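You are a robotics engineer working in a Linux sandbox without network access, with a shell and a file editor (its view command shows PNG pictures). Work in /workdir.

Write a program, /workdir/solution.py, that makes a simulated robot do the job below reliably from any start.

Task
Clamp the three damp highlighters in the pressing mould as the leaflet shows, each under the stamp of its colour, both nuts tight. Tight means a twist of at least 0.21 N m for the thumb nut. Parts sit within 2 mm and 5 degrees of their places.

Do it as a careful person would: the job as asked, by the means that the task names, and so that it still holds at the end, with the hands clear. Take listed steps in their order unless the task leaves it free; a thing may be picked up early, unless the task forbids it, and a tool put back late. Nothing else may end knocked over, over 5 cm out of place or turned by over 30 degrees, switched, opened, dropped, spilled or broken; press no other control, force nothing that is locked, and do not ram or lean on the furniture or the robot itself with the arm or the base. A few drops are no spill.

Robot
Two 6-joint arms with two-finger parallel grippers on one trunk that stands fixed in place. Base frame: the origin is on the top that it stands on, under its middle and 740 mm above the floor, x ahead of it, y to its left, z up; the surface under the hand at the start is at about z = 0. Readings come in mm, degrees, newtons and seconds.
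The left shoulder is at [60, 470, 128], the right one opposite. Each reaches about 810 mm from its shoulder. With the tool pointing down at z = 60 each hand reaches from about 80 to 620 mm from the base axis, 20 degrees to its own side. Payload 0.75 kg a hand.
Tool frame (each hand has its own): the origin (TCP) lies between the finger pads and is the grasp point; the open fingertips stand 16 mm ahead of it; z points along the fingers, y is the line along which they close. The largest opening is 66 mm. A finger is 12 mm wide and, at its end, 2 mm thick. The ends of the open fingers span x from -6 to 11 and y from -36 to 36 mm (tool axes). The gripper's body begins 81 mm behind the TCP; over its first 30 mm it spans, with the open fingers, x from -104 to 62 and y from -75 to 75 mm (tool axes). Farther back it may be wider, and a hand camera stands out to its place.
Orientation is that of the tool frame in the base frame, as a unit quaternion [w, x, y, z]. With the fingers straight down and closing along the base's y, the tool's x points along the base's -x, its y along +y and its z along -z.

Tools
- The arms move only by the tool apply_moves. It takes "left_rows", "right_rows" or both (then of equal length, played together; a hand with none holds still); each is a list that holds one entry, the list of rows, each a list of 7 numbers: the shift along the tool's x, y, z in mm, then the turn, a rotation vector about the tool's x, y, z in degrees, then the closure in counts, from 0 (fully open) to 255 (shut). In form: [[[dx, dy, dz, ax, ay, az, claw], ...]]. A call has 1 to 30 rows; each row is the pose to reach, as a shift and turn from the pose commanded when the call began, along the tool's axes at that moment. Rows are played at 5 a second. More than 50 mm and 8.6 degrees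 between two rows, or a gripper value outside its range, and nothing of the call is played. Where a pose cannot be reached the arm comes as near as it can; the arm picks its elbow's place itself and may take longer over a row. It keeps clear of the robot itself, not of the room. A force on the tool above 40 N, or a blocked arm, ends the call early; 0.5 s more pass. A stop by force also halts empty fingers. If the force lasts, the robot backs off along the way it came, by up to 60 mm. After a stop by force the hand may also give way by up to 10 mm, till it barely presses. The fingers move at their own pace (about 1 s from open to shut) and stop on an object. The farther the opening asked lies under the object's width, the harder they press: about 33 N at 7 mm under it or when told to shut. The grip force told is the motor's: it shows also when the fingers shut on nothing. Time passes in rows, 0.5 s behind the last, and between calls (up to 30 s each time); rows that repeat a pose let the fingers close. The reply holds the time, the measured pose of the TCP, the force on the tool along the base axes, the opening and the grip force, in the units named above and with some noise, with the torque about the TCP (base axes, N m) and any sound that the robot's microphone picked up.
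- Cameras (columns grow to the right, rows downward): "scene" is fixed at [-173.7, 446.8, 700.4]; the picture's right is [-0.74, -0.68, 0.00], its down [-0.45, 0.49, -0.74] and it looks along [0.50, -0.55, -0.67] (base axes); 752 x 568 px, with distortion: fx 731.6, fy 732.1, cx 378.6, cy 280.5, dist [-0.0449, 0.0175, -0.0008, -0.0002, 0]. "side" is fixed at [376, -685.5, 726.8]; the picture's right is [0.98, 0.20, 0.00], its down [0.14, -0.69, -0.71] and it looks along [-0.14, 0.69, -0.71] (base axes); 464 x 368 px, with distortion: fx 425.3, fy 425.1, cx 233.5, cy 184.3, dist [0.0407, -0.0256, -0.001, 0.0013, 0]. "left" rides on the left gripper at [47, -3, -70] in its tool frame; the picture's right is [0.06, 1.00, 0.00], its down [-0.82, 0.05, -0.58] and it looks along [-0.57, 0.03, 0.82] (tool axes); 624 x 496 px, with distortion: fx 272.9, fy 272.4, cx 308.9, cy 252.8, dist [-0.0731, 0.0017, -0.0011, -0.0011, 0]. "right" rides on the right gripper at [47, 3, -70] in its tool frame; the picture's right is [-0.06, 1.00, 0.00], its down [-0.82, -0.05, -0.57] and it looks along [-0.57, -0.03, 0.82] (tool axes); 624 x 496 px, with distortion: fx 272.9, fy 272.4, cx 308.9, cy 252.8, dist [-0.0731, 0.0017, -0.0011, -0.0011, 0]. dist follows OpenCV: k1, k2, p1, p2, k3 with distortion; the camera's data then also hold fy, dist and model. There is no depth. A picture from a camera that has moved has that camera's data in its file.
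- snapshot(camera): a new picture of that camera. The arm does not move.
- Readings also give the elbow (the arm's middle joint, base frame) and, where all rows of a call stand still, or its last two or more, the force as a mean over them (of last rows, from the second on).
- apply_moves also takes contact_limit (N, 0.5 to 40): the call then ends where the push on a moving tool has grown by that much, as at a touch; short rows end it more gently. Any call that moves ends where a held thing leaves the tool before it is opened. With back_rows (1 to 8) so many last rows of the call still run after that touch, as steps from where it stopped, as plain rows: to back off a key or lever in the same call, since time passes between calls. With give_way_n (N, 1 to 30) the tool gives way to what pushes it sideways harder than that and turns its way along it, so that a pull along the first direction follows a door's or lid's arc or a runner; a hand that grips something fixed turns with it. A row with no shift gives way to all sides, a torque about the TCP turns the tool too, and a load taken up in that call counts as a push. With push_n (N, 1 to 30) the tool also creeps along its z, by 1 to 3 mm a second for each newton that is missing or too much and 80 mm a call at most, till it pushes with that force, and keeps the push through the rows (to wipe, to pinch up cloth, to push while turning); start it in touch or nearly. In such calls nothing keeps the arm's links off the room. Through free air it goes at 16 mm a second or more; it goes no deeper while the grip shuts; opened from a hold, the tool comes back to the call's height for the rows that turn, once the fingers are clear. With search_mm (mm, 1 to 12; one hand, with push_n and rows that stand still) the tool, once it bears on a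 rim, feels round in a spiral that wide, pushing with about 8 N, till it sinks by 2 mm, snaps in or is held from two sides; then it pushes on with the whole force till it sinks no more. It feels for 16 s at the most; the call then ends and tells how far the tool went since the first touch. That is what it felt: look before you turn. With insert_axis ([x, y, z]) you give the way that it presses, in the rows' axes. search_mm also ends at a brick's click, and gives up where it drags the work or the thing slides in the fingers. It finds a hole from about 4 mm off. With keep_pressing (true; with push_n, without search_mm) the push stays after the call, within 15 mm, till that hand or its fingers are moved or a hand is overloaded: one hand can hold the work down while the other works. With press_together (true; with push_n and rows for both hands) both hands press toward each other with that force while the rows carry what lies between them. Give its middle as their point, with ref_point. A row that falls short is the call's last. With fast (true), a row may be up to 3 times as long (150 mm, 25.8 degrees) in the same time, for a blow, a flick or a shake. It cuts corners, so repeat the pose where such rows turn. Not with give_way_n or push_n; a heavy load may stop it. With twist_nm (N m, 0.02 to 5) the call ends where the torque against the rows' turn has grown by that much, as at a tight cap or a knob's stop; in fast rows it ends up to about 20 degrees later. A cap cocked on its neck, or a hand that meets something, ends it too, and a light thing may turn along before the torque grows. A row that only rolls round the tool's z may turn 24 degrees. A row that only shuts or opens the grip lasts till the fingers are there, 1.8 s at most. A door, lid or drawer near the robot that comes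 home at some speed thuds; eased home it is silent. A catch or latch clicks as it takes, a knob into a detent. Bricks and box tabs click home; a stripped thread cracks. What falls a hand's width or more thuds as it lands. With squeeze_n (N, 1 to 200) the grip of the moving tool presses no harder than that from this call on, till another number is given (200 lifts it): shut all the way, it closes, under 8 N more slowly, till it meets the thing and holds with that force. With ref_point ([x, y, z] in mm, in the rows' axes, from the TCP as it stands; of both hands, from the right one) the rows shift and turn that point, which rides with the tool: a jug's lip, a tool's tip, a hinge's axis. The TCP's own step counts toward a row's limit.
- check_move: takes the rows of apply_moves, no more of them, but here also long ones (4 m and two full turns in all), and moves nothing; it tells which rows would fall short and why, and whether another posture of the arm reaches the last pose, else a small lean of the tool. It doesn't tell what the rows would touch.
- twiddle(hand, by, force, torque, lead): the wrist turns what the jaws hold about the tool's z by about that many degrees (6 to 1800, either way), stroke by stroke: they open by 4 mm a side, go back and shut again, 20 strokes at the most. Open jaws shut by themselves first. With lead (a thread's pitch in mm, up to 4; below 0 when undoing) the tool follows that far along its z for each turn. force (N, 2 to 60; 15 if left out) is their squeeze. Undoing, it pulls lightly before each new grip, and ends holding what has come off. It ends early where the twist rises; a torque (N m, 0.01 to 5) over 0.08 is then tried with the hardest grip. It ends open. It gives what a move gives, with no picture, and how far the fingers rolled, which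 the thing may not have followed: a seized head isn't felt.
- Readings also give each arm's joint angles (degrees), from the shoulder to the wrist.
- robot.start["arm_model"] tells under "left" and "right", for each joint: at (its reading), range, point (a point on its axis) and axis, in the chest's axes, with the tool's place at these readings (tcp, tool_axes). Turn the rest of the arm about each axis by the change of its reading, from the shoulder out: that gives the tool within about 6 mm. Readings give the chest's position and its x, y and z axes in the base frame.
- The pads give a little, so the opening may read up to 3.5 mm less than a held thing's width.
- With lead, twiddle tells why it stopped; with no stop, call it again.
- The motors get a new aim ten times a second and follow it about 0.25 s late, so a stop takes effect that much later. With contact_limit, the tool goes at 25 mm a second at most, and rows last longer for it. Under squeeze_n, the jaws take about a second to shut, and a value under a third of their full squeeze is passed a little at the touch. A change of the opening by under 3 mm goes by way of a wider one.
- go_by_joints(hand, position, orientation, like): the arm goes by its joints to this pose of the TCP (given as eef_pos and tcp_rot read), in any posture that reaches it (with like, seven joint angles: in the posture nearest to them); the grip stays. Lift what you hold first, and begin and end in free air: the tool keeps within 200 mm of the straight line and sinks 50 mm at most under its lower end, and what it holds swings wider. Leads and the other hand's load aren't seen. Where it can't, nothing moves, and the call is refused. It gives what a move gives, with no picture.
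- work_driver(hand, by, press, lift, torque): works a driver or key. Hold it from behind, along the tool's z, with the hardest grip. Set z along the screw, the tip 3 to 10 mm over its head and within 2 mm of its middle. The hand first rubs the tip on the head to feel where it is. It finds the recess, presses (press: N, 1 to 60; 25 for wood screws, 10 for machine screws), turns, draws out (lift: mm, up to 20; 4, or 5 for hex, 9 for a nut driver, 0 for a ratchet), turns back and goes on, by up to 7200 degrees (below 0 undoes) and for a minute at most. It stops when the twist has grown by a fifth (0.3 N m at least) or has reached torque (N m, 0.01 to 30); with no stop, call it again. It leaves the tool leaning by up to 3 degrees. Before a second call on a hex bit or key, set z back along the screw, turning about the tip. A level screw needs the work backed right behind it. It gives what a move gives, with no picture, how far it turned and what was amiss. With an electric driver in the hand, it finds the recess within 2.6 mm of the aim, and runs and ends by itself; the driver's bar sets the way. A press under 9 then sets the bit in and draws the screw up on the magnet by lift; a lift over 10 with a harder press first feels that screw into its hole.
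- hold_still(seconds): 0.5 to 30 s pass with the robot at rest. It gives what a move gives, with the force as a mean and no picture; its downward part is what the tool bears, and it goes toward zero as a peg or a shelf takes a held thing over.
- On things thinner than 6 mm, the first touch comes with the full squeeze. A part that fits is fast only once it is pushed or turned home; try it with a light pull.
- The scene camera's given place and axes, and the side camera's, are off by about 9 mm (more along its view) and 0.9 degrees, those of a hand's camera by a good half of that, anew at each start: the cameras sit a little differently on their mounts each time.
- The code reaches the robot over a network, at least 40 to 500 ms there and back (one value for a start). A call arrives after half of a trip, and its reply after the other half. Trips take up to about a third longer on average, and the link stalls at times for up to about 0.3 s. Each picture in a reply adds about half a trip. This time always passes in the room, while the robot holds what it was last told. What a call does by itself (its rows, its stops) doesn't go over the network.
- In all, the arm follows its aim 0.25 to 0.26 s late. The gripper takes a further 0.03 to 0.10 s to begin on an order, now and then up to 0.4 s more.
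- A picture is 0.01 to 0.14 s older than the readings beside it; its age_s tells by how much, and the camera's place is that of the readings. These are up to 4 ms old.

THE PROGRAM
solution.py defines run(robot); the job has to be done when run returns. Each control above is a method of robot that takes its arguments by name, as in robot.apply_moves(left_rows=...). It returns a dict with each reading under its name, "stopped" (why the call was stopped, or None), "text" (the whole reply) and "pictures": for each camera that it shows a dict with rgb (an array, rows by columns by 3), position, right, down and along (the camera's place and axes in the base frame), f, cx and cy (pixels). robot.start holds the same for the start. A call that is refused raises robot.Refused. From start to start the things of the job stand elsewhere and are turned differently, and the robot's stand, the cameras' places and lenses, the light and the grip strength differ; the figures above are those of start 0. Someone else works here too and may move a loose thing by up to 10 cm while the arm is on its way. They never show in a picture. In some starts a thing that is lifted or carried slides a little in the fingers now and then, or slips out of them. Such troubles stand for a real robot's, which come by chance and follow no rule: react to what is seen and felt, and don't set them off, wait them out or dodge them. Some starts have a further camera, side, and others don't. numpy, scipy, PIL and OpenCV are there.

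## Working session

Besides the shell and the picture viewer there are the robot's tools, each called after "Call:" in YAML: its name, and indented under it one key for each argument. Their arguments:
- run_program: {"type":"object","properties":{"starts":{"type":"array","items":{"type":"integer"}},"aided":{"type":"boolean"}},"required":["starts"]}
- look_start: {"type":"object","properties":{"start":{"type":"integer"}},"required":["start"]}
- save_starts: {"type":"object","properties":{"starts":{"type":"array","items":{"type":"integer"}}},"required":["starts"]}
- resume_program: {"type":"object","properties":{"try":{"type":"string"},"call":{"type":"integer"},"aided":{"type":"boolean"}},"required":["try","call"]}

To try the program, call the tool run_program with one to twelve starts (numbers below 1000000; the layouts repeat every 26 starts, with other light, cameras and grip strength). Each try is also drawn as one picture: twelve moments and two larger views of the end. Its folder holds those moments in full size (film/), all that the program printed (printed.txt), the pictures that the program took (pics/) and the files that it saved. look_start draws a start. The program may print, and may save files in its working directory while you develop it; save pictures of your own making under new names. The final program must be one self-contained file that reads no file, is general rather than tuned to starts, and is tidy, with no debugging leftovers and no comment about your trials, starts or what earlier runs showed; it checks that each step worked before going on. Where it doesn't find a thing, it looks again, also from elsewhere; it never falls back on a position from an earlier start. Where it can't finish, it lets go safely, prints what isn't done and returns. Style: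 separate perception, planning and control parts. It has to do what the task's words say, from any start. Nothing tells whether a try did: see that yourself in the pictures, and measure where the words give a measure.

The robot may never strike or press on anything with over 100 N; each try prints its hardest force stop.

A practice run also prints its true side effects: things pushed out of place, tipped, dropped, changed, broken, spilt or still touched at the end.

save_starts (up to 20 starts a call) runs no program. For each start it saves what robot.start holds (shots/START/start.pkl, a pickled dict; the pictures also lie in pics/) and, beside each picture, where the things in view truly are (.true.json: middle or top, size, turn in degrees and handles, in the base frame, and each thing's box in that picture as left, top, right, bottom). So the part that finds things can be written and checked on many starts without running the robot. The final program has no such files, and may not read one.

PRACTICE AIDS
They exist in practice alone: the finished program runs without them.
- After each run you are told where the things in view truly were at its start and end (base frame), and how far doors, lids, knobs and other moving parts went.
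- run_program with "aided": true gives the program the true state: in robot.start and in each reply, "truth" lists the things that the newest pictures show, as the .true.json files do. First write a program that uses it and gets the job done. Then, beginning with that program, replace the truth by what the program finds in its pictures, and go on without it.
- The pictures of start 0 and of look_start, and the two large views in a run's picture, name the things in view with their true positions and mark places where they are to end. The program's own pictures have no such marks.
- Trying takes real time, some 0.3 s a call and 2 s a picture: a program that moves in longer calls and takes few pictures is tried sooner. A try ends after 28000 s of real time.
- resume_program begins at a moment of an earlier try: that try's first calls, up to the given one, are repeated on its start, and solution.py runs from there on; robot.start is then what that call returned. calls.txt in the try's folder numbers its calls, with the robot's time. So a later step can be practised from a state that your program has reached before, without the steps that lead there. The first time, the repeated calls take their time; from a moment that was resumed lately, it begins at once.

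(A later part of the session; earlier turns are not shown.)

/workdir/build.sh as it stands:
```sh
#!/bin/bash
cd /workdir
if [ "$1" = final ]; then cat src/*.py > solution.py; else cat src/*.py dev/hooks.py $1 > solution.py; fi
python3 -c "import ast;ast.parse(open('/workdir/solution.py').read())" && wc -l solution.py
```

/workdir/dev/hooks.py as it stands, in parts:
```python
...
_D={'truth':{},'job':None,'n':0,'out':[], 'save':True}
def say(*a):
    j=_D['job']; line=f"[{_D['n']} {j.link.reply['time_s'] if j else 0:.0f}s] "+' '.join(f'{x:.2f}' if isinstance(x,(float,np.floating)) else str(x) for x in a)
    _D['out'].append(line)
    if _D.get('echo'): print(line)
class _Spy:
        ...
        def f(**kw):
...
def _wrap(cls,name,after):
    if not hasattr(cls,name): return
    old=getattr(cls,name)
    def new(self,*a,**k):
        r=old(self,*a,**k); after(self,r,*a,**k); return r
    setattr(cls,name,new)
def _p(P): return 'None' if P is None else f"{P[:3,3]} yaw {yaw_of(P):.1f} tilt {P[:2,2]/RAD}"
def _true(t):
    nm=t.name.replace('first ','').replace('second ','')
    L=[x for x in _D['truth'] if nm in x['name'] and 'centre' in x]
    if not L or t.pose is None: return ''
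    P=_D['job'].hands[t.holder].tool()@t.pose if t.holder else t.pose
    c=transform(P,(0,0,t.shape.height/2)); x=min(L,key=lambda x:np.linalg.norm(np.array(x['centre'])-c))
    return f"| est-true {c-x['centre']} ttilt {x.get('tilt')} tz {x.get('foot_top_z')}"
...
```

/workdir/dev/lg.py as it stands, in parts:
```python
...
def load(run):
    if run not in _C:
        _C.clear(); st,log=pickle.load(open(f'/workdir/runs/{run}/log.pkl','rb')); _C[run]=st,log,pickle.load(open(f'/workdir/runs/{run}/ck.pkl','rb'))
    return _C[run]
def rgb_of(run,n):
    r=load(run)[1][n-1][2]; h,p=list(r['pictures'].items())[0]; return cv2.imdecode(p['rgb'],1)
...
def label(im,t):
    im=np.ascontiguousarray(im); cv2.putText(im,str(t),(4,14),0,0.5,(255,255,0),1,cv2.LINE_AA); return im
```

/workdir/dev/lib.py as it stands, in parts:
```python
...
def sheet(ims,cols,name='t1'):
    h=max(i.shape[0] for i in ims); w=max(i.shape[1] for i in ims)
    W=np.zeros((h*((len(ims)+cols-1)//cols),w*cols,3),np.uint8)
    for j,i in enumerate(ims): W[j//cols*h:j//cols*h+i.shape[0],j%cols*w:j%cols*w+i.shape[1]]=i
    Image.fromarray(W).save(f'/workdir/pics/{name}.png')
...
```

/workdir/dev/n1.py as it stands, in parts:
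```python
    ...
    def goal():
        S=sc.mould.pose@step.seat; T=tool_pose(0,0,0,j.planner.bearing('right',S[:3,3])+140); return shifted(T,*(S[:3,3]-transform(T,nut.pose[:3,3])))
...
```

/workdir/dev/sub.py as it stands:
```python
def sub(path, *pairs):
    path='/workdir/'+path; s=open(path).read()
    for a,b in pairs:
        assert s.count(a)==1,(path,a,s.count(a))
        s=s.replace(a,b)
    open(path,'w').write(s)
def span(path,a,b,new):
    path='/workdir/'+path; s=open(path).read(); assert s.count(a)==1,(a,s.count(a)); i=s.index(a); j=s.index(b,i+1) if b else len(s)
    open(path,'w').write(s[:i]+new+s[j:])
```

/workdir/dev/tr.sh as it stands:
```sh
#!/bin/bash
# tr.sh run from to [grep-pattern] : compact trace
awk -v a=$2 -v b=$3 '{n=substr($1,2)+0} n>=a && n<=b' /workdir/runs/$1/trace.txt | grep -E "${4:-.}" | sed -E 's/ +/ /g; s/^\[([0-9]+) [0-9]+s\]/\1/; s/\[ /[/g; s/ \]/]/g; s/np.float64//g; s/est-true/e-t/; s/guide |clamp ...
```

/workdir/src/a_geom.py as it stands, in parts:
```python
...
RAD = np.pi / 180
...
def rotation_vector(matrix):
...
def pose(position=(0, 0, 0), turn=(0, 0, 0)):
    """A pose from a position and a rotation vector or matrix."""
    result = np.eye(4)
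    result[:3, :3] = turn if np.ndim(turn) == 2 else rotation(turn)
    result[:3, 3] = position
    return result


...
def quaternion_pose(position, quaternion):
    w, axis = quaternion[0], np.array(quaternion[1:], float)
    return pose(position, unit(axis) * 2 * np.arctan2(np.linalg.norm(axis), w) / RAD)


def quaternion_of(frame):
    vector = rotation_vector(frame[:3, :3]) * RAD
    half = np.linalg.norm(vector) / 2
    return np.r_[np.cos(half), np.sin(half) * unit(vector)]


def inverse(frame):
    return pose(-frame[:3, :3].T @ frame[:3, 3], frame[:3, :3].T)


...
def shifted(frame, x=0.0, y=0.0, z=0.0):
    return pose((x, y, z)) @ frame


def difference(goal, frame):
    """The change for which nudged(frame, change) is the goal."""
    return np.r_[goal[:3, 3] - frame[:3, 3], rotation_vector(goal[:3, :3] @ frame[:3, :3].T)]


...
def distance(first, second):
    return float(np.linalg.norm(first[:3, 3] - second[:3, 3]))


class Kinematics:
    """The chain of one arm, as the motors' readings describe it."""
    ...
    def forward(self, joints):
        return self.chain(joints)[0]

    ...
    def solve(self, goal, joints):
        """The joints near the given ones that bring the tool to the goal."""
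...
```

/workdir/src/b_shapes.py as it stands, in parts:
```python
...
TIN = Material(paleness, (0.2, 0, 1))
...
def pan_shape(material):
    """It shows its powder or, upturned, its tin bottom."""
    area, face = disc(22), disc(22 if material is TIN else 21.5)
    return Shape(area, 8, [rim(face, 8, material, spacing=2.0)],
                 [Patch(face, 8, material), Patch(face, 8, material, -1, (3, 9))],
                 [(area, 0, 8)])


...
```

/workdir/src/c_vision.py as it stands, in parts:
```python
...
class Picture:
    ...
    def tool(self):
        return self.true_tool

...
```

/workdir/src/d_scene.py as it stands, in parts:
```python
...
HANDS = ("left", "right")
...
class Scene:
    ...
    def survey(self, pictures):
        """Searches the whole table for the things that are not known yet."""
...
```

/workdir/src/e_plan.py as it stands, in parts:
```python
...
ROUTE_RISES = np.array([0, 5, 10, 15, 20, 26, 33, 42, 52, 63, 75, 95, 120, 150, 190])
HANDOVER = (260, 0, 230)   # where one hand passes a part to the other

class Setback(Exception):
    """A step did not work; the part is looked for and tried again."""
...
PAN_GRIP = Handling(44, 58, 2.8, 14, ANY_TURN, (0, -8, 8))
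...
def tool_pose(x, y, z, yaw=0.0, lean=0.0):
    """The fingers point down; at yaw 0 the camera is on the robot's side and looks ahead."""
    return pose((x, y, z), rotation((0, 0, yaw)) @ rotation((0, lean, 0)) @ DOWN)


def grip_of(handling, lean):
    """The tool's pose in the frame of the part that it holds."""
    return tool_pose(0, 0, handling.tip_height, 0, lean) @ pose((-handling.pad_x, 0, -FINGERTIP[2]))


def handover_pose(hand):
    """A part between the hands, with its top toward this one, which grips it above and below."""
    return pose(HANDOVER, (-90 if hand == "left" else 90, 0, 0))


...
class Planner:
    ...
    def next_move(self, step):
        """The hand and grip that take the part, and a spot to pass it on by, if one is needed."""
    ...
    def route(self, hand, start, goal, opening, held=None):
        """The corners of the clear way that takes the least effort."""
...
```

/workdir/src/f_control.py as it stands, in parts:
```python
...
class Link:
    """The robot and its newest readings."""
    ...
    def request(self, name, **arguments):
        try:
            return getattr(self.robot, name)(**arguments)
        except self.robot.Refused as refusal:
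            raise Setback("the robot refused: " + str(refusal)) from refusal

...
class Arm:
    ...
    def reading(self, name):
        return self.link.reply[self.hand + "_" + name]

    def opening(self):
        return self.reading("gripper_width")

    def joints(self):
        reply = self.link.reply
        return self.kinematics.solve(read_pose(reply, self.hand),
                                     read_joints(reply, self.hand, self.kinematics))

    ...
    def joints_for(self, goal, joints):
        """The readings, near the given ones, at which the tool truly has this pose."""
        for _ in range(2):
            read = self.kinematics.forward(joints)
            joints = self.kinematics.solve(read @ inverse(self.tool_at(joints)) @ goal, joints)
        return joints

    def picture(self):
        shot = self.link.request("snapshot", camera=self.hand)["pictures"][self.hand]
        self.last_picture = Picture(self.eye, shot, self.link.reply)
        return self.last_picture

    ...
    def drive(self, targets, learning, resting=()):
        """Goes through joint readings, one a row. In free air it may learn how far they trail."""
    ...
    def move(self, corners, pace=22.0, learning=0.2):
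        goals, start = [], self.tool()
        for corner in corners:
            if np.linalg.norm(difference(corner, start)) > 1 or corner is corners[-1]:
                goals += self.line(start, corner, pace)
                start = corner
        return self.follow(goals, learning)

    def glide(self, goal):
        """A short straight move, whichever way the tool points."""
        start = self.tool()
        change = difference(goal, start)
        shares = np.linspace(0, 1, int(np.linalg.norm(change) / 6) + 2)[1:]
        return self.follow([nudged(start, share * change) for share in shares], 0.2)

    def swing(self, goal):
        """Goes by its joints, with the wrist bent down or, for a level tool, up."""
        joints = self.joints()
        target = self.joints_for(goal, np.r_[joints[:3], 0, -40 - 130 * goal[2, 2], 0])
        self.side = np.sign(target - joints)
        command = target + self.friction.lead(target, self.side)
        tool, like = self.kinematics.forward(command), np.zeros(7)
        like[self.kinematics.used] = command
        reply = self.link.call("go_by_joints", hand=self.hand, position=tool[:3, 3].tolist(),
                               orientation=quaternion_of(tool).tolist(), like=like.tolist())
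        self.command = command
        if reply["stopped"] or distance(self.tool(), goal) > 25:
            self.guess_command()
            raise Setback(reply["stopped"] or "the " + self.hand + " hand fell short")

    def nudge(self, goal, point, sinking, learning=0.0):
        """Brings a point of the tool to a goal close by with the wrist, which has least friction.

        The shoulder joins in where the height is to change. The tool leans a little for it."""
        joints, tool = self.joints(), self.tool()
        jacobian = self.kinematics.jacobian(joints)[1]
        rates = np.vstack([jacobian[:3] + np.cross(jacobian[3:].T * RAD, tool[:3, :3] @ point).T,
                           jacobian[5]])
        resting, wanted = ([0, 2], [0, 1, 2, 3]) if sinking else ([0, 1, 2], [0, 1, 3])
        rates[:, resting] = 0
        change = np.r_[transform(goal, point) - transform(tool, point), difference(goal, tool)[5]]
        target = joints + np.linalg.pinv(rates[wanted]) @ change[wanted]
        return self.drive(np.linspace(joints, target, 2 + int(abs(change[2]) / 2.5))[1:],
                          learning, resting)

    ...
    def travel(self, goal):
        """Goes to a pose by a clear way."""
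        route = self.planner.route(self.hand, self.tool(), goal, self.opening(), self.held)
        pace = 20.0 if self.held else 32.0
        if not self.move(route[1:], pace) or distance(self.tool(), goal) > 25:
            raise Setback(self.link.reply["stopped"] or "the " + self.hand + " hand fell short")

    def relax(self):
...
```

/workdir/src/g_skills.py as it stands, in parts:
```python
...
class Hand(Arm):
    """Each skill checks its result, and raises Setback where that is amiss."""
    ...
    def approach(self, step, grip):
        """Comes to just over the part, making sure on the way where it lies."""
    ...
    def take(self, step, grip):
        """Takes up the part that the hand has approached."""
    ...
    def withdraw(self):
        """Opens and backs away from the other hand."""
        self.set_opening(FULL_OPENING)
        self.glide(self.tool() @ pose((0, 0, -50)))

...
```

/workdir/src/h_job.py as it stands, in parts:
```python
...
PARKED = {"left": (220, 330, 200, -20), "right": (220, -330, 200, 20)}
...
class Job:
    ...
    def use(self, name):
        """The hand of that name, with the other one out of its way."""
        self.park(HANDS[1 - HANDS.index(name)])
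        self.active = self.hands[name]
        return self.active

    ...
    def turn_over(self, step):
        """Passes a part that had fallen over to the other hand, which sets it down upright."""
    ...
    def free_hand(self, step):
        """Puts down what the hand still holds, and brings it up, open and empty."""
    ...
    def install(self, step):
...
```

```bash
cd /workdir; sed -i 's/^HANDOVER = (260, 0, 230)/HANDOVER = (230, 0, 230)/' src/e_plan.py; cat > dev/x_hand.py <<'EOF'

_wrap(Arm,'swing',lambda s,r,goal:say('   swing',s.hand,goal[:3,3],'err',difference(s.tool(),goal),'j',s.joints(),'F',s.reading('contact_force')))
_wrap(Arm,'set_opening',lambda s,r,*a,**k:say('   grip',s.hand,a,s.opening(),'F',s.reading('contact_force')))
_wrap(Scene,'refine',lambda s,r,t,*a,**k:t.pose[2,3]>150 and say('   offered',r,t.pose[:3,3],t.pose[:3,2]/RAD,_true(t)))
def _xw(self):
    try:
        self.survey()
        step=self.current=self.steps[int(self.link.reply['time_s']*1000)%3 if False else int(abs(_D['start']['left_eef_pos'][0])*10)%3]; part=step.part
        name,grip,spot=self.planner.next_move(step); hand=self.use(name)
        hand.approach(step,grip); hand.take(step,grip)
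        up=part.upright; part.upright=pan_shape(TIN)
        try: self.turn_over(step)
        except Setback as e: print('dev',e); self.free_hand(step)
        part.upright=up; say('=== FLIPPED',_p(part.pose))
        self.install(step)
    except Exception: say(_tb.format_exc()); raise
Job.work=_xw
EOF
./build.sh dev/x_hand.py
```

```text
2352 solution.py
```

Call:
run_program:
  starts: [203,200,201,202]
  aided: true

```text
start 203: the program ran to its end; ended at 121 s after 69 calls; force stops 0; side effects: none; picture: runs/028_start203/film.png
truly, at the start (base frame, mm): damp gold pan middle [380.0, 118.0, 19.0], turned 90.0 degrees; gold stamp middle [170.0, -371.0, 16.0], turned -158.0 degrees; damp rose pan middle [220.0, 118.0, 19.0], turned 90.0 degrees; rose stamp middle [372.0, -420.0, 16.0], turned 99.0 degrees; damp bronze pan middle [300.0, 118.0, 19.0], turned 90.0 degrees; bronze stamp middle [367.0, -207.0, 24.0], turned -30.0 degrees; guide plate middle [116.0, 92.0, 10.0], turned -79.0 degrees; clamp bar middle [195.0, -60.0, 13.0], turned -90.0 degrees; thumb nut middle [305.0, -375.0, 9.0], turned 25.0 degrees; thumb nut middle [410.0, -120.0, 17.0], turned -159.0 degrees; mould base middle [295.0, -60.0, 46.0], turned -90.0 degrees; grey work board middle [300.0, -60.0, 8.0], turned -90.0 degrees; mould leaflet middle [561.0, -91.0, 133.0], turned -89.0 degrees; white wash cloth middle [255.0, -492.0, 19.0]
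truly, at the end (base frame, mm): damp gold pan middle [380.0, 118.0, 19.0], turned 90.0 degrees; gold stamp middle [170.0, -371.0, 16.0], turned -158.0 degrees; damp rose pan middle [220.0, 118.0, 19.0], turned 90.0 degrees; rose stamp middle [372.0, -420.0, 16.0], turned 99.0 degrees; damp bronze pan middle [295.0, -112.0, 26.0], turned 106.0 degrees; bronze stamp middle [367.0, -207.0, 24.0], turned -30.0 degrees; guide plate middle [116.0, 92.0, 10.0], turned -79.0 degrees; clamp bar middle [195.0, -60.0, 13.0], turned -90.0 degrees; thumb nut middle [305.0, -375.0, 9.0], turned 25.0 degrees; thumb nut middle [410.0, -120.0, 17.0], turned -159.0 degrees; white wash cloth middle [255.0, -492.0, 19.0]; mould base middle [295.0, -60.0, 46.0], turned -90.0 degrees; grey work board middle [300.0, -60.0, 8.0], turned -90.0 degrees; mould leaflet middle [561.0, -91.0, 133.0], turned -89.0 degrees
dev the robot refused: it found no way there; nothing moved
Not done: the gold pan is not in its place; the rose pan is not in its place; the guide plate is not in its place; the gold stamp is not in its place; the rose stamp is not in its place; the bronze stamp is not in its place; the clamp bar is not in its place; the first nut is not in its place; the second nut is not in its place; the nuts are not tight

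start 200: the program ran to its end; ended at 152 s after 82 calls; force stops 0; side effects: none; picture: runs/028_start200/film.png
truly, at the start (base frame, mm): damp gold pan middle [380.0, 168.0, 19.0], turned 90.0 degrees; gold stamp middle [402.0, -284.0, 24.0], turned -70.0 degrees; damp rose pan middle [220.0, 168.0, 19.0], turned 90.0 degrees; rose stamp middle [242.0, -326.0, 16.0], turned -116.0 degrees; damp bronze pan middle [300.0, 168.0, 19.0], turned 90.0 degrees; bronze stamp middle [120.0, -79.0, 16.0], turned 16.0 degrees; guide plate middle [400.0, -10.0, 14.0], turned -90.0 degrees; clamp bar middle [101.0, 74.0, 5.0], turned 80.0 degrees; thumb nut middle [82.0, -198.0, 9.0], turned 171.0 degrees; thumb nut middle [346.0, -149.0, 17.0], turned -165.0 degrees; mould base middle [295.0, -10.0, 46.0], turned -90.0 degrees; grey work board middle [300.0, -10.0, 8.0], turned -90.0 degrees; mould leaflet middle [553.0, 37.0, 133.0], turned -90.0 degrees
truly, at the end (base frame, mm): damp gold pan middle [380.0, 168.0, 19.0], turned 90.0 degrees; gold stamp middle [402.0, -284.0, 24.0], turned -70.0 degrees; damp rose pan middle [220.0, 168.0, 19.0], turned 90.0 degrees; rose stamp middle [242.0, -326.0, 16.0], turned -116.0 degrees; damp bronze pan middle [295.0, -62.0, 26.0], turned 61.0 degrees; bronze stamp middle [120.0, -79.0, 16.0], turned 16.0 degrees; guide plate middle [400.0, -10.0, 14.0], turned -90.0 degrees; clamp bar middle [101.0, 74.0, 5.0], turned 80.0 degrees; thumb nut middle [82.0, -198.0, 9.0], turned 171.0 degrees; thumb nut middle [346.0, -149.0, 17.0], turned -165.0 degrees; white wash cloth middle [255.0, -442.0, 19.0]; mould base middle [295.0, -10.0, 46.0], turned -90.0 degrees; grey work board middle [300.0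, -10.0, 8.0], turned -90.0 degrees; white tray middle [75.0, -662.0, 18.0], turned -90.0 degrees
dev the robot refused: it found no way there; nothing moved
Not done: the gold pan is not in its place; the rose pan is not in its place; the guide plate is not in its place; the gold stamp is not in its place; the rose stamp is not in its place; the bronze stamp is not in its place; the clamp bar is not in its place; the first nut is not in its place; the second nut is not in its place; the nuts are not tight

start 201: the program ran to its end; ended at 133 s after 89 calls; force stops 0; side effects: none; picture: runs/028_start201/film.png
truly, at the start (base frame, mm): damp gold pan middle [430.0, 118.0, 19.0], turned 90.0 degrees; gold stamp middle [147.0, 14.0, 16.0], turned 36.0 degrees; damp rose pan middle [270.0, 118.0, 19.0], turned 90.0 degrees; rose stamp middle [125.0, -62.0, 16.0], turned -20.0 degrees; damp bronze pan middle [350.0, 118.0, 19.0], turned 90.0 degrees; bronze stamp middle [115.0, -182.0, 16.0], turned 64.0 degrees; guide plate middle [450.0, -60.0, 14.0], turned -90.0 degrees; clamp bar middle [256.0, -80.0, 13.0], turned 82.0 degrees; thumb nut middle [287.0, -358.0, 9.0], turned 16.0 degrees; thumb nut middle [441.0, -193.0, 17.0], turned -82.0 degrees; mould base middle [345.0, -60.0, 46.0], turned -90.0 degrees; grey work board middle [350.0, -60.0, 8.0], turned -90.0 degrees; mould leaflet middle [608.0, -68.0, 133.0], turned -90.0 degrees; white wash cloth middle [305.0, -492.0, 19.0]
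truly, at the end (base frame, mm): damp gold pan middle [430.0, 118.0, 19.0], turned 90.0 degrees; gold stamp middle [147.0, 14.0, 16.0], turned 36.0 degrees; damp rose pan middle [270.0, 118.0, 19.0], turned 90.0 degrees; rose stamp middle [125.0, -62.0, 16.0], turned -20.0 degrees; damp bronze pan middle [345.0, -112.0, 26.0], turned 22.0 degrees; bronze stamp middle [115.0, -182.0, 16.0], turned 64.0 degrees; guide plate middle [450.0, -60.0, 14.0], turned -90.0 degrees; clamp bar middle [256.0, -80.0, 13.0], turned 82.0 degrees; thumb nut middle [287.0, -358.0, 9.0], turned 16.0 degrees; thumb nut middle [441.0, -193.0, 17.0], turned -82.0 degrees; white wash cloth middle [305.0, -492.0, 19.0]; mould base middle [345.0, -60.0, 46.0], turned -90.0 degrees; grey work board middle [350.0, -60.0, 8.0], turned -90.0 degrees; white tray middle [125.0, -712.0, 18.0], turned -90.0 degrees
dev the robot refused: it found no way there; nothing moved
Not done: the gold pan is not in its place; the rose pan is not in its place; the guide plate is not in its place; the gold stamp is not in its place; the rose stamp is not in its place; the bronze stamp is not in its place; the clamp bar is not in its place; the first nut is not in its place; the second nut is not in its place; the nuts are not tight

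start 202: the program ran to its end; ended at 109 s after 65 calls; force stops 0; side effects: none; picture: runs/028_start202/film.png
truly, at the start (base frame, mm): damp gold pan middle [380.0, 168.0, 19.0], turned 90.0 degrees; gold stamp middle [307.0, -237.0, 24.0], turned -92.0 degrees; damp rose pan middle [220.0, 168.0, 19.0], turned 90.0 degrees; rose stamp middle [400.0, -318.0, 16.0], turned 90.0 degrees; damp bronze pan middle [300.0, 168.0, 19.0], turned 90.0 degrees; bronze stamp middle [90.0, 35.0, 16.0], turned -150.0 degrees; guide plate middle [400.0, -10.0, 14.0], turned -90.0 degrees; clamp bar middle [206.0, 4.0, 13.0], turned -100.0 degrees; thumb nut middle [260.0, -152.0, 17.0], turned -153.0 degrees; thumb nut middle [162.0, -188.0, 17.0], turned -109.0 degrees; mould base middle [295.0, -10.0, 46.0], turned -90.0 degrees; grey work board middle [300.0, -10.0, 8.0], turned -90.0 degrees; mould leaflet middle [559.0, -14.0, 133.0], turned -89.0 degrees
truly, at the end (base frame, mm): damp gold pan middle [295.0, 42.0, 26.0], turned 75.0 degrees; gold stamp middle [307.0, -237.0, 24.0], turned -92.0 degrees; damp rose pan middle [220.0, 168.0, 19.0], turned 90.0 degrees; rose stamp middle [400.0, -318.0, 16.0], turned 90.0 degrees; damp bronze pan middle [300.0, 168.0, 19.0], turned 90.0 degrees; bronze stamp middle [90.0, 35.0, 16.0], turned -150.0 degrees; guide plate middle [400.0, -10.0, 14.0], turned -90.0 degrees; clamp bar middle [206.0, 4.0, 13.0], turned -100.0 degrees; thumb nut middle [260.0, -152.0, 17.0], turned -153.0 degrees; thumb nut middle [162.0, -188.0, 17.0], turned -108.0 degrees; white wash cloth middle [255.0, -442.0, 19.0]; mould base middle [295.0, -10.0, 46.0], turned -90.0 degrees; grey work board middle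 [300.0, -10.0, 8.0], turned -90.0 degrees; white tray middle [75.0, -662.0, 18.0], turned -90.0 degrees
dev the robot refused: it found no way there; nothing moved
Not done: the rose pan is not in its place; the bronze pan is not in its place; the guide plate is not in its place; the gold stamp is not in its place; the rose stamp is not in its place; the bronze stamp is not in its place; the clamp bar is not in its place; the first nut is not in its place; the second nut is not in its place; the nuts are not tight
```

```bash
cd /workdir; for s in 203 200 202; do echo $s; W=230 dev/tr.sh 028_start$s 20 60 "swing|REFUSED|reply go|offered|grip |SETB"; done
```

```text
203
24 grip left (0, 14) 43.00 F [-0.7, 1.2, 4.1]
28 REFUSED go_by_joints it found no way there; nothing moved
28 SETBACK the robot refused: it found no way there; nothing moved
29 grip right (66.0,) 65.80 F [0.8, 0.8, 0.5]
31 reply go_by_joints None | 
31 swing right [220. -330. 200.] err [0.5 0.2 -0. -0.2 0.3 0.1] j [42.7 -26.6 121.1 -3. 84.9 23.3] F [1.1, -0.1, 2.0]
32 reply go_by_joints None | 
32 swing left [220. 330. 200.] err [0.4 -0.6 0.5 0.1 0. -0.1] j [42. -27. 121.7 -2.5 85.4 19.6] F [1.7, -2.1, -0.3]
38 grip left (53,) 52.70 F [-2.2, 2.3, 0.5]
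42 grip right (58,) 57.90 F [0.3, -0.3, 0.9]
52 grip right (0, 14) 42.80 F [4.9, 6.8, -0.3]
200
31 grip left (58,) 58.20 F [1.3, -2.0, 0.6]
42 grip left (0, 14) 42.50 F [-0.2, 0.9, 3.1]
46 REFUSED go_by_joints it found no way there; nothing moved
46 SETBACK the robot refused: it found no way there; nothing moved
47 grip right (66.0,) 66.00 F [0.8, 2.0, -0.4]
49 reply go_by_joints None | 
49 swing right [220. -330. 200.] err [-0.2 0.2 0.2 0.1 -0.1 -0.1] j [40.5 -27.8 122.1 1.9 86.5 21.3] F [0.9, 0.3, 2.0]
50 reply go_by_joints None | 
50 swing left [220. 330. 200.] err [0.3 -0.3 -0.4 -0. 0.1 -0.] j [41.3 -27.2 121.9 -0.7 86.4 20.] F [0.5, -1.0, 1.6]
56 grip left (53,) 52.70 F [-1.7, 6.0, -0.5]
60 grip right (58,) 58.10 F [-1.1, -0.7, 0.0]
202
23 grip left (0, 14) 43.10 F [-3.2, 3.1, -0.2]
27 REFUSED go_by_joints it found no way there; nothing moved
27 SETBACK the robot refused: it found no way there; nothing moved
28 grip right (66.0,) 66.00 F [1.3, 0.6, 0.8]
30 reply go_by_joints None | 
30 swing right [220. -330. 200.] err [0.6 0.4 0.1 -0.3 0.2 -0.1] j [42.9 -26.4 121. -2. 85.5 23.3] F [-0.6, 0.5, 2.1]
31 reply go_by_joints None | 
31 swing left [220. 330. 200.] err [-0.3 -0.4 -0.9 0.1 0. 0.1] j [41.7 -27. 121.7 -2.8 88.3 18.] F [2.3, -2.5, 1.5]
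36 grip left (53,) 52.50 F [-0.6, 1.8, 0.9]
39 grip left (58,) 57.90 F [0.7, -0.2, -3.6]
47 grip left (0, 14) 42.80 F [-1.8, 2.0, 3.4]
60 grip left (53,) 52.80 F [1.4, -1.0, -0.5]
```

```bash
cd /workdir; cat > dev/u3.py <<'EOF'
exec(open('/workdir/dev/lg.py').read())
st,log,ck=load('028_start203'); print(log[27][:2]); print(log[30][:2])
k=Kinematics(st,'left'); h='left'
j=k.solve(tool_pose(*PARKED[h]),k.home)
g=handover_pose(h)@pose(turn=(0,0,-90))@grip_of(PAN_GRIP,0)
q=k.solve(g,np.r_[j[:3],0,-40,0])
for s in np.linspace(0,1,9): print(j+(q-j)*s,k.forward(j+(q-j)*s)[:3,3])
kw=log[27][1]; print(difference(quaternion_pose(kw['position'],kw['orientation']),k.forward(np.array(kw['like'])[k.used])))
EOF
python3 dev/u3.py
```

```text
('go_by_joints', {'hand': 'left', 'position': [215.25617151551208, 18.274450805441745, 228.0336810808337], 'orientation': [0.5310785401582725, 0.4922776542944594, 0.433219948271311, -0.5365992654537513], 'like': [56.45795239765481, 7.631255985805657, 0.0, 128.81895024158732, -42.173294059484476, -63.86012910762791, 24.451286605298858]})
('go_by_joints', {'hand': 'right', 'position': [228.939468240056, -327.7009761599833, 197.5186456699584], 'orientation': [0.019723107337565396, -0.1694398489539739, 0.9851238731146102, -0.020786804542177715], 'like': [43.00428143337782, -26.47531920904086, 0.0, 121.50742982698048, -3.2277385737785673, 84.42706176531976, 23.74071507573263]})
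[ 41.22 -27.63 121.8    0.02  85.87  21.17] [220. 330. 200.]
[ 43.05 -23.87 122.5   -5.82  68.82  22.76] [272.6  297.52 187.57]
[ 44.88 -20.1  123.2  -11.66  51.77  24.36] [316.68 259.45 184.75]
[ 46.7  -16.34 123.9  -17.5   34.72  25.95] [347.29 215.26 189.4 ]
[ 48.53 -12.58 124.6  -23.33  17.67  27.54] [360.46 166.6  198.6 ]
[ 50.36  -8.82 125.3  -29.17   0.62  29.14] [353.91 117.24 209.36]
[ 52.18  -5.06 126.   -35.01 -16.43  30.73] [327.7   72.55 219.32]
[ 54.01  -1.3  126.7  -40.85 -33.48  32.32] [284.61  38.45 227.22]
[ 55.83   2.46 127.39 -46.69 -50.53  33.92] [230.   20.1 233. ]
[ 0.  0.  0. -0. -0. -0.]
```

```bash
cd /workdir; cat > dev/x_probe.py <<'EOF'

def _xw(self):
    h=self.hands['left']; k=h.kinematics
    for n in HANDS: self.hands[n].move([tool_pose(*PARKED[n])],32)
    g=handover_pose('left')@pose(turn=(0,0,-90))@grip_of(PAN_GRIP,0)
    def t(name,f):
        try: f(); print(name,'ok',h.joints(),h.tool()[:3,3],self.link.reply['time_s'])
        except Setback as e: print(name,e)
    t('swing',lambda:h.swing(g)); t('back',lambda:h.swing(tool_pose(*PARKED['left'])))
    j=h.joints(); q=k.solve(g,np.r_[j[:3],0,-40,0])
    path=np.linspace(j,q,25)[1:]
    to=inverse(k.forward(h.command)); mv=[to@k.forward(p) for p in path]
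    print(self.link.request('check_move',left_rows=[[[*map(float,m[:3,3]),*map(float,rotation_vector(m[:3,:3])),0] for m in mv]])['text'][:900])
    print('drive',h.drive(path,0.2),q,h.joints(),self.link.reply['time_s'],self.link.reply['text'][:300].split('time_s')[0])
    r=self.hands['right']; j2=r.joints(); g2=handover_pose('right')@shifted(grip_of(PAN_GRIP,0),z=60); q2=r.kinematics.solve(g2,np.r_[j2[:3],0,-40,0])
    print('drive',r.drive(np.linspace(j2,q2,29)[1:],0.2),q2,r.joints(),self.link.reply['time_s'],self.link.reply['text'][:300].split('time_s')[0])
    for z in (30,15,5):
        g2=handover_pose('right')@shifted(grip_of(PAN_GRIP,0),z=z); print(z,r.glide(g2),difference(r.tool(),g2),self.link.reply['text'][:300].split('time_s')[0])
    r.picture(); r.withdraw()
    print('back',r.drive(np.linspace(r.joints(),j2,29)[1:],0.2),j2,r.joints(),self.link.reply['time_s'],self.link.reply['text'][:300].split('time_s')[0])
    print('back',h.drive(np.linspace(h.joints(),j,29)[1:],0.2),j,h.joints(),self.link.reply['time_s'],self.link.reply['text'][:300].split('time_s')[0])
Job.work=_xw
Job.finish=lambda s:None
EOF
./build.sh dev/x_probe.py
```

```text
2358 solution.py
```

Call:
run_program:
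  starts: [203]
  aided: true

```text
start 203: the program ran to its end; ended at 48 s after 15 calls; force stops 0; side effects: none; picture: runs/029_start203/film.png
truly, at the start (base frame, mm): damp gold pan middle [380.0, 118.0, 19.0], turned 90.0 degrees; gold stamp middle [170.0, -371.0, 16.0], turned -158.0 degrees; damp rose pan middle [220.0, 118.0, 19.0], turned 90.0 degrees; rose stamp middle [372.0, -420.0, 16.0], turned 99.0 degrees; damp bronze pan middle [300.0, 118.0, 19.0], turned 90.0 degrees; bronze stamp middle [367.0, -207.0, 24.0], turned -30.0 degrees; guide plate middle [116.0, 92.0, 10.0], turned -79.0 degrees; clamp bar middle [195.0, -60.0, 13.0], turned -90.0 degrees; thumb nut middle [305.0, -375.0, 9.0], turned 25.0 degrees; thumb nut middle [410.0, -120.0, 17.0], turned -159.0 degrees; mould base middle [295.0, -60.0, 46.0], turned -90.0 degrees; grey work board middle [300.0, -60.0, 8.0], turned -90.0 degrees; mould leaflet middle [561.0, -91.0, 133.0], turned -89.0 degrees; white wash cloth middle [255.0, -492.0, 19.0]
truly, at the end (base frame, mm): damp gold pan middle [380.0, 118.0, 19.0], turned 90.0 degrees; gold stamp middle [170.0, -371.0, 16.0], turned -158.0 degrees; damp rose pan middle [220.0, 118.0, 19.0], turned 90.0 degrees; rose stamp middle [372.0, -420.0, 16.0], turned 99.0 degrees; damp bronze pan middle [300.0, 118.0, 19.0], turned 90.0 degrees; bronze stamp middle [367.0, -207.0, 24.0], turned -30.0 degrees; guide plate middle [116.0, 92.0, 10.0], turned -79.0 degrees; clamp bar middle [195.0, -60.0, 13.0], turned -90.0 degrees; thumb nut middle [305.0, -375.0, 9.0], turned 25.0 degrees; thumb nut middle [410.0, -120.0, 17.0], turned -159.0 degrees; white wash cloth middle [255.0, -492.0, 19.0];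 mould base middle [295.0, -60.0, 46.0], turned -90.0 degrees; grey work board middle [300.0, -60.0, 8.0], turned -90.0 degrees; mould leaflet middle [561.0, -91.0, 133.0], turned -89.0 degrees; white tray middle [75.0, -712.0, 18.0], turned -90.0 degrees
swing ok [ 55.8   2.5 127.4 -47.2 -50.8  34.1] [228.7  20.1 233.1] 9.1
back ok [ 41.1 -27.6 122.    0.1  85.6  21.1] [220.3 330.  198.8] 12.7
every row is in reach
drive True [ 55.8   2.5 127.4 -46.7 -50.5  33.9] [ 55.8   2.5 127.3 -46.8 -50.8  34.2] 18.7 
drive True [ 47.7  -4.6 137.  -53.6 -56.9 126.5] [ 47.7  -5.  137.2 -53.7 -57.6 126.6] 25.2 
30 True [-2.7 -0.9  1.8  0.3  0.1  0.2] 
15 True [-1.4 -1.8  2.2  0.4  0.   0.3] 
5 True [-2.2 -0.8  0.9  0.3  0.   0.3] 
back True [ 41.3 -27.7 122.2  -0.1  85.9  21.5] [ 41.2 -27.7 122.   -0.1  86.2  21.6] 41.1 
back True [ 41.1 -27.6 122.    0.1  85.6  21.1] [ 41.4 -27.8 122.3   0.   85.6  21.5] 47.7
```

```bash
cd /workdir; cat > /tmp/ed.py <<'EOF'
exec(open('/workdir/dev/sub.py').read())
span('src/a_geom.py','def quaternion_of(frame):','def inverse(frame):','')
span('src/f_control.py','    def swing(self, goal):','    def nudge(self','''    def swing(self, goal):
        """Turns all joints evenly to a pose; the wrist ends bent down or, for a level tool, up."""
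        joints = self.joints()
        target = self.joints_for(goal, np.r_[joints[:3], 0, -40 - 130 * goal[2, 2], 0])
        rows = int(np.abs(target - joints).max() / 5) + 1
        self.check_arrival(self.drive(np.linspace(joints, target, rows + 1)[1:], 0.2), goal)

    def check_arrival(self, played, goal):
        if not played or distance(self.tool(), goal) > 25:
            raise Setback(self.link.reply["stopped"] or "the " + self.hand + " hand fell short")

''')
sub('src/f_control.py',('''        pace = 20.0 if self.held else 32.0
        if not self.move(route[1:], pace) or distance(self.tool(), goal) > 25:
            raise Setback(self.link.reply["stopped"] or "the " + self.hand + " hand fell short")
''','''        self.check_arrival(self.move(route[1:], 20.0 if self.held else 32.0), goal)
'''))
EOF
python3 /tmp/ed.py; cat > dev/x_stress.py <<'EOF'

import os as _os
_rng=np.random.default_rng()
_S={'left':{}, 'arm':False}
_ocall=Link.call
def _ncall(self,name,**kw):
    if _S['arm'] and name=='apply_moves':
        _S['arm']=False
        key=[k for k in kw if k.endswith('_rows')][0]; rows=kw[key][0]
        k=int(_rng.integers(len(rows)//3,max(len(rows)-1,len(rows)//3+1)))
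        kw[key]=[[r[:6]+[r[6] if i<k else _S['claw']] for i,r in enumerate(rows[:k+2])]]
        r=_ocall(self,name,**kw); r['stopped']=r['stopped'] or 'DEV DROP'; say('DROP at row',k,len(rows),_D['job'].active.tool()[:3,3]); _S['tell']=True
        return r
    return _ocall(self,name,**kw)
Link.call=_ncall
_oins=Hand.insert
def _nins(self,step):
    n=step.part.name
    if _S['left'].get(n,0)>0: _S['left'][n]-=1; _S['arm']=True; _S['claw']=float(np.clip(255*(1-(step.handling.width+8)/66),0,255)); _S['name']=n
    return _oins(self,step)
Hand.insert=_nins
def _tell(s,r):
    if _S.get('tell'):
        _S['tell']=False; nm=_S['name'].replace('first ','').replace('second ','')
        L=[(x['centre'],x.get('tilt')) for x in _D['truth'] if nm in x['name'] and 'centre' in x]; say('LANDED',_S['name'],L); print('landed',_S['name'],_D['n'],L)
_wrap(Hand,'look',_tell)
def _stress(self,drops,last):
    self.survey()
    for i,step in enumerate(self.steps[:last]):
        _S['left'][step.part.name]=drops[i]
        try: self.install(step)
        except Failure as f: print('FAILED',f); say('FAILED',f)
EOF
./build.sh dev/x_hand.py
```

```text
2340 solution.py
```

Call:
run_program:
  starts: [203,200,201,202]
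  aided: true

```text
start 203: the program ran to its end; ended at 148 s after 86 calls; force stops 0; side effects: none; picture: runs/030_start203/film.png
truly, at the start (base frame, mm): damp gold pan middle [380.0, 118.0, 19.0], turned 90.0 degrees; gold stamp middle [170.0, -371.0, 16.0], turned -158.0 degrees; damp rose pan middle [220.0, 118.0, 19.0], turned 90.0 degrees; rose stamp middle [372.0, -420.0, 16.0], turned 99.0 degrees; damp bronze pan middle [300.0, 118.0, 19.0], turned 90.0 degrees; bronze stamp middle [367.0, -207.0, 24.0], turned -30.0 degrees; guide plate middle [116.0, 92.0, 10.0], turned -79.0 degrees; clamp bar middle [195.0, -60.0, 13.0], turned -90.0 degrees; thumb nut middle [305.0, -375.0, 9.0], turned 25.0 degrees; thumb nut middle [410.0, -120.0, 17.0], turned -159.0 degrees; mould base middle [295.0, -60.0, 46.0], turned -90.0 degrees; grey work board middle [300.0, -60.0, 8.0], turned -90.0 degrees; mould leaflet middle [561.0, -91.0, 133.0], turned -89.0 degrees; white wash cloth middle [255.0, -492.0, 19.0]
truly, at the end (base frame, mm): damp gold pan middle [380.0, 118.0, 19.0], turned 90.0 degrees; gold stamp middle [170.0, -371.0, 16.0], turned -158.0 degrees; damp rose pan middle [220.0, 118.0, 19.0], turned 90.0 degrees; rose stamp middle [372.0, -420.0, 16.0], turned 99.0 degrees; damp bronze pan middle [295.0, -112.0, 26.0], turned 117.0 degrees; bronze stamp middle [367.0, -207.0, 24.0], turned -30.0 degrees; guide plate middle [116.0, 92.0, 10.0], turned -79.0 degrees; clamp bar middle [195.0, -60.0, 13.0], turned -90.0 degrees; thumb nut middle [305.0, -375.0, 9.0], turned 25.0 degrees; thumb nut middle [410.0, -120.0, 17.0], turned -159.0 degrees; white wash cloth middle [255.0, -492.0, 19.0]; mould base middle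 [295.0, -60.0, 46.0], turned -90.0 degrees; grey work board middle [300.0, -60.0, 8.0], turned -90.0 degrees; mould leaflet middle [561.0, -91.0, 133.0], turned -89.0 degrees
dev stopped in row 19 (left hand): the held thing left the tool; the commanded pose is now the measured one
Not done: the gold pan is not in its place; the rose pan is not in its place; the guide plate is not in its place; the gold stamp is not in its place; the rose stamp is not in its place; the bronze stamp is not in its place; the clamp bar is not in its place; the first nut is not in its place; the second nut is not in its place; the nuts are not tight

start 200: the program ran to its end; ended at 185 s after 93 calls; force stops 0; side effects: none; picture: runs/030_start200/film.png
truly, at the start (base frame, mm): damp gold pan middle [380.0, 168.0, 19.0], turned 90.0 degrees; gold stamp middle [402.0, -284.0, 24.0], turned -70.0 degrees; damp rose pan middle [220.0, 168.0, 19.0], turned 90.0 degrees; rose stamp middle [242.0, -326.0, 16.0], turned -116.0 degrees; damp bronze pan middle [300.0, 168.0, 19.0], turned 90.0 degrees; bronze stamp middle [120.0, -79.0, 16.0], turned 16.0 degrees; guide plate middle [400.0, -10.0, 14.0], turned -90.0 degrees; clamp bar middle [101.0, 74.0, 5.0], turned 80.0 degrees; thumb nut middle [82.0, -198.0, 9.0], turned 171.0 degrees; thumb nut middle [346.0, -149.0, 17.0], turned -165.0 degrees; mould base middle [295.0, -10.0, 46.0], turned -90.0 degrees; grey work board middle [300.0, -10.0, 8.0], turned -90.0 degrees; mould leaflet middle [553.0, 37.0, 133.0], turned -90.0 degrees
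truly, at the end (base frame, mm): damp gold pan middle [380.0, 168.0, 19.0], turned 90.0 degrees; gold stamp middle [402.0, -284.0, 24.0], turned -70.0 degrees; damp rose pan middle [220.0, 168.0, 19.0], turned 90.0 degrees; rose stamp middle [242.0, -326.0, 16.0], turned -116.0 degrees; damp bronze pan middle [295.0, -62.0, 26.0], turned 61.0 degrees; bronze stamp middle [120.0, -79.0, 16.0], turned 16.0 degrees; guide plate middle [400.0, -10.0, 14.0], turned -90.0 degrees; clamp bar middle [101.0, 74.0, 5.0], turned 80.0 degrees; thumb nut middle [82.0, -198.0, 9.0], turned 171.0 degrees; thumb nut middle [346.0, -149.0, 17.0], turned -165.0 degrees; white wash cloth middle [255.0, -442.0, 19.0]; mould base middle [295.0, -10.0, 46.0], turned -90.0 degrees; grey work board middle [300.0, -10.0, 8.0], turned -90.0 degrees; white tray middle [75.0, -662.0, 18.0], turned -90.0 degrees
dev the bronze pan is not seen in the other hand
Not done: the gold pan is not in its place; the rose pan is not in its place; the guide plate is not in its place; the gold stamp is not in its place; the rose stamp is not in its place; the bronze stamp is not in its place; the clamp bar is not in its place; the first nut is not in its place; the second nut is not in its place; the nuts are not tight

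start 201: the program ran to its end; ended at 156 s after 90 calls; force stops 0; side effects: none; picture: runs/030_start201/film.png
truly, at the start (base frame, mm): damp gold pan middle [430.0, 118.0, 19.0], turned 90.0 degrees; gold stamp middle [147.0, 14.0, 16.0], turned 36.0 degrees; damp rose pan middle [270.0, 118.0, 19.0], turned 90.0 degrees; rose stamp middle [125.0, -62.0, 16.0], turned -20.0 degrees; damp bronze pan middle [350.0, 118.0, 19.0], turned 90.0 degrees; bronze stamp middle [115.0, -182.0, 16.0], turned 64.0 degrees; guide plate middle [450.0, -60.0, 14.0], turned -90.0 degrees; clamp bar middle [256.0, -80.0, 13.0], turned 82.0 degrees; thumb nut middle [287.0, -358.0, 9.0], turned 16.0 degrees; thumb nut middle [441.0, -193.0, 17.0], turned -82.0 degrees; mould base middle [345.0, -60.0, 46.0], turned -90.0 degrees; grey work board middle [350.0, -60.0, 8.0], turned -90.0 degrees; mould leaflet middle [608.0, -68.0, 133.0], turned -90.0 degrees; white wash cloth middle [305.0, -492.0, 19.0]
truly, at the end (base frame, mm): damp gold pan middle [430.0, 118.0, 19.0], turned 90.0 degrees; gold stamp middle [147.0, 14.0, 16.0], turned 36.0 degrees; damp rose pan middle [270.0, 118.0, 19.0], turned 90.0 degrees; rose stamp middle [125.0, -62.0, 16.0], turned -20.0 degrees; damp bronze pan middle [345.0, -111.0, 26.0], turned 14.0 degrees; bronze stamp middle [115.0, -182.0, 16.0], turned 64.0 degrees; guide plate middle [450.0, -60.0, 14.0], turned -90.0 degrees; clamp bar middle [256.0, -80.0, 13.0], turned 82.0 degrees; thumb nut middle [287.0, -358.0, 9.0], turned 16.0 degrees; thumb nut middle [441.0, -193.0, 17.0], turned -82.0 degrees; white wash cloth middle [305.0, -492.0, 19.0]; mould base middle [345.0, -60.0, 46.0], turned -90.0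 degrees; grey work board middle [350.0, -60.0, 8.0], turned -90.0 degrees; white tray middle [125.0, -712.0, 18.0], turned -90.0 degrees
dev the bronze pan is not seen in the other hand
Not done: the gold pan is not in its place; the rose pan is not in its place; the guide plate is not in its place; the gold stamp is not in its place; the rose stamp is not in its place; the bronze stamp is not in its place; the clamp bar is not in its place; the first nut is not in its place; the second nut is not in its place; the nuts are not tight

start 202: the program ran to its end; ended at 150 s after 82 calls; force stops 0; side effects: none; picture: runs/030_start202/film.png
truly, at the start (base frame, mm): damp gold pan middle [380.0, 168.0, 19.0], turned 90.0 degrees; gold stamp middle [307.0, -237.0, 24.0], turned -92.0 degrees; damp rose pan middle [220.0, 168.0, 19.0], turned 90.0 degrees; rose stamp middle [400.0, -318.0, 16.0], turned 90.0 degrees; damp bronze pan middle [300.0, 168.0, 19.0], turned 90.0 degrees; bronze stamp middle [90.0, 35.0, 16.0], turned -150.0 degrees; guide plate middle [400.0, -10.0, 14.0], turned -90.0 degrees; clamp bar middle [206.0, 4.0, 13.0], turned -100.0 degrees; thumb nut middle [260.0, -152.0, 17.0], turned -153.0 degrees; thumb nut middle [162.0, -188.0, 17.0], turned -109.0 degrees; mould base middle [295.0, -10.0, 46.0], turned -90.0 degrees; grey work board middle [300.0, -10.0, 8.0], turned -90.0 degrees; mould leaflet middle [559.0, -14.0, 133.0], turned -89.0 degrees
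truly, at the end (base frame, mm): damp gold pan middle [295.0, 42.0, 26.0], turned 73.0 degrees; gold stamp middle [307.0, -237.0, 24.0], turned -92.0 degrees; damp rose pan middle [220.0, 168.0, 19.0], turned 90.0 degrees; rose stamp middle [400.0, -318.0, 16.0], turned 90.0 degrees; damp bronze pan middle [300.0, 168.0, 19.0], turned 90.0 degrees; bronze stamp middle [90.0, 35.0, 16.0], turned -150.0 degrees; guide plate middle [400.0, -10.0, 14.0], turned -90.0 degrees; clamp bar middle [206.0, 4.0, 13.0], turned -101.0 degrees; thumb nut middle [260.0, -152.0, 17.0], turned -153.0 degrees; thumb nut middle [162.0, -188.0, 17.0], turned -109.0 degrees; white wash cloth middle [255.0, -442.0, 19.0]; mould base middle [295.0, -10.0, 46.0], turned -90.0 degrees; grey work board middle [300.0, -10.0, 8.0], turned -90.0 degrees; white tray middle [75.0, -662.0, 18.0], turned -90.0 degrees
dev the gold pan is not seen in the other hand
Not done: the rose pan is not in its place; the bronze pan is not in its place; the guide plate is not in its place; the gold stamp is not in its place; the rose stamp is not in its place; the bronze stamp is not in its place; the clamp bar is not in its place; the first nut is not in its place; the second nut is not in its place; the nuts are not tight
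```

```bash
cd /workdir; for s in 203 200 201 202; do echo $s; W=200 dev/tr.sh 030_start$s 20 60 "swing|REFUSED|offered|SETB|find .*pan"|head -7; done; cat > dev/u4.py <<'EOF'
exec(open('/workdir/dev/lg.py').read())
import re
ims=[]
for run in sorted(glob.glob(f'runs/{sys.argv[1]}_*')):
    for l in open(run+'/trace.txt'):
        if 'offered' in l: n=int(l[1:].split()[0]); ims.append(label(rgb_of(run[5:],n),f'{run[-3:]} {n} '+l.split('offered')[1][:5]))
sheet([cv2.resize(i,None,fx=float(sys.argv[2]),fy=float(sys.argv[2])) for i in ims],int(sys.argv[3]),'u4')
EOF
python3 dev/u4.py 030 0.8 3
```

```text
203
29 SETBACK stopped in row 19 (left hand): the held thing left the tool; the commanded pose is now the measured one
32 swing right [220. -330. 200.] err [0.1 0.3 -2.1 -0.4 0.5 0.1] j [42.9 -26.5 121.5 -3.1 84.7 23.5] F [0.3, 0.7, 3.2]
33 swing left [220. 330. 200.] err [-1.2 1.8 3.6 -0.3 -0. 0.4] j [41.7 -27.9 121.8 -2.3 85.8 19.7] F [-0.5, -0.7, -2.8]
37 find bronze pan (False,) None 
37 find bronze pan (True,) [366.1 175.1 10.9] yaw 0.0 tilt [1.3 -1.5] | e-t [-3.8 2. 2.9] ttilt 0 tz [8.0, 16.0]
200
45 swing left [229.9 21.1 229.9] err [-1.3 0.8 0.8 -0.4 -0. -0.3] j [56.2 7. 129.7 -39.7 -61.7 25.2] F [1.6, -1.2, 1.1]
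47 swing right [233. -80.1 230.] err [0.1 0. 3.2 0.6 -0.2 0.2] j [46.9 -4.9 137.1 -51.5 -56.7 126.2] F [-0.5, 0.9, 2.2]
48 offered 0.36 [224.4 -4.2 230.1] [-0.1 -57.3 -0.1] | e-t [-0.6 -16.2 3.1] ttilt 91 tz [196.0, 258.0]
48 SETBACK the bronze pan is not seen in the other hand
52 swing right [220. -330. 200.] err [-0.1 -0.2 -1. -0.1 0.1 -0.4] j [40.4 -27.8 122.4 1.9 86.4 21.5] F [0.9, 0.4, -3.3]
54 swing left [220. 330. 200.] err [-1.6 -1.2 -0.6 0.2 0. -0.3] j [42. -27.3 122. -0.9 86.5 20.5] F [0.1, -0.2, -3.6]
201
27 swing left [229.9 19.6 233.7] err [-1.1 -0.8 3.1 -0.3 -0.2 -0.1] j [57.1 2.4 127.6 -49.1 -51. 33.8] F [0.8, -0.6, 1.3]
29 swing right [233. -80.1 230.] err [-1.7 -0.6 1.3 0.1 0. 0.2] j [46.8 -5. 137.3 -50.8 -56.8 127.9] F [0.0, 0.4, 1.7]
30 offered 0.70 [226.5 8.9 231.] [0.2 -57.3 0.3] | e-t [0.5 -3.1 2.] ttilt 91 tz [207.0, 252.0]
32 offered 0.32 [224.5 -0.3 230.] [-0.1 -57.3 0.4] | e-t [-1.5 -12.3 1.1] ttilt 91 tz [207.0, 251.0]
32 SETBACK the bronze pan is not seen in the other hand
35 swing right [220. -330. 200.] err [-0.1 -1.1 -0.9 -0.3 0. -0.2] j [40.2 -27.7 122.3 2.8 86. 22.5] F [0.5, 0.4, -3.0]
36 swing left [220. 330. 200.] err [-0.7 0.7 -0.7 0.1 -0. -0.1] j [42.2 -27.8 122.5 -2.9 85.5 21.4] F [0.2, -1.0, -3.6]
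202
27 swing left [230.2 19.6 233.] err [-4. -1.2 -1. 0.3 0.4 -0.7] j [56. 3.2 126.4 -51.8 -47.8 32.4] F [0.2, -0.4, 1.4]
29 swing right [233. -80.1 230.] err [-0.8 0.2 -0. 0.3 -0. 0.5] j [49.2 -3.5 136.2 -55.5 -58.1 128.1] F [0.0, 0.8, 1.8]
30 offered 0.70 [225. 6.1 225.3] [-0.4 -57.3 0.5] | e-t [1.9 -3.9 1.3] ttilt 90 tz [195.0, 254.0]
32 offered 0.49 [224.2 5.1 224.4] [-0.3 -57.3 0.5] | e-t [1.2 -4.9 0.5] ttilt 90 tz [194.0, 254.0]
32 SETBACK the gold pan is not seen in the other hand
35 swing right [220. -330. 200.] err [-0.8 -1.2 -0.4 -0. -0. -0.1] j [42.7 -27.1 121.6 -1.9 85.3 23.2] F [0.1, -0.4, -2.5]
36 swing left [220. 330. 200.] err [0.3 0.9 -0.4 -0.2 -0.3 -0.] j [41.2 -27.2 121.6 -2.8 88.1 17.3] F [0.8, -0.5, -2.8]
```

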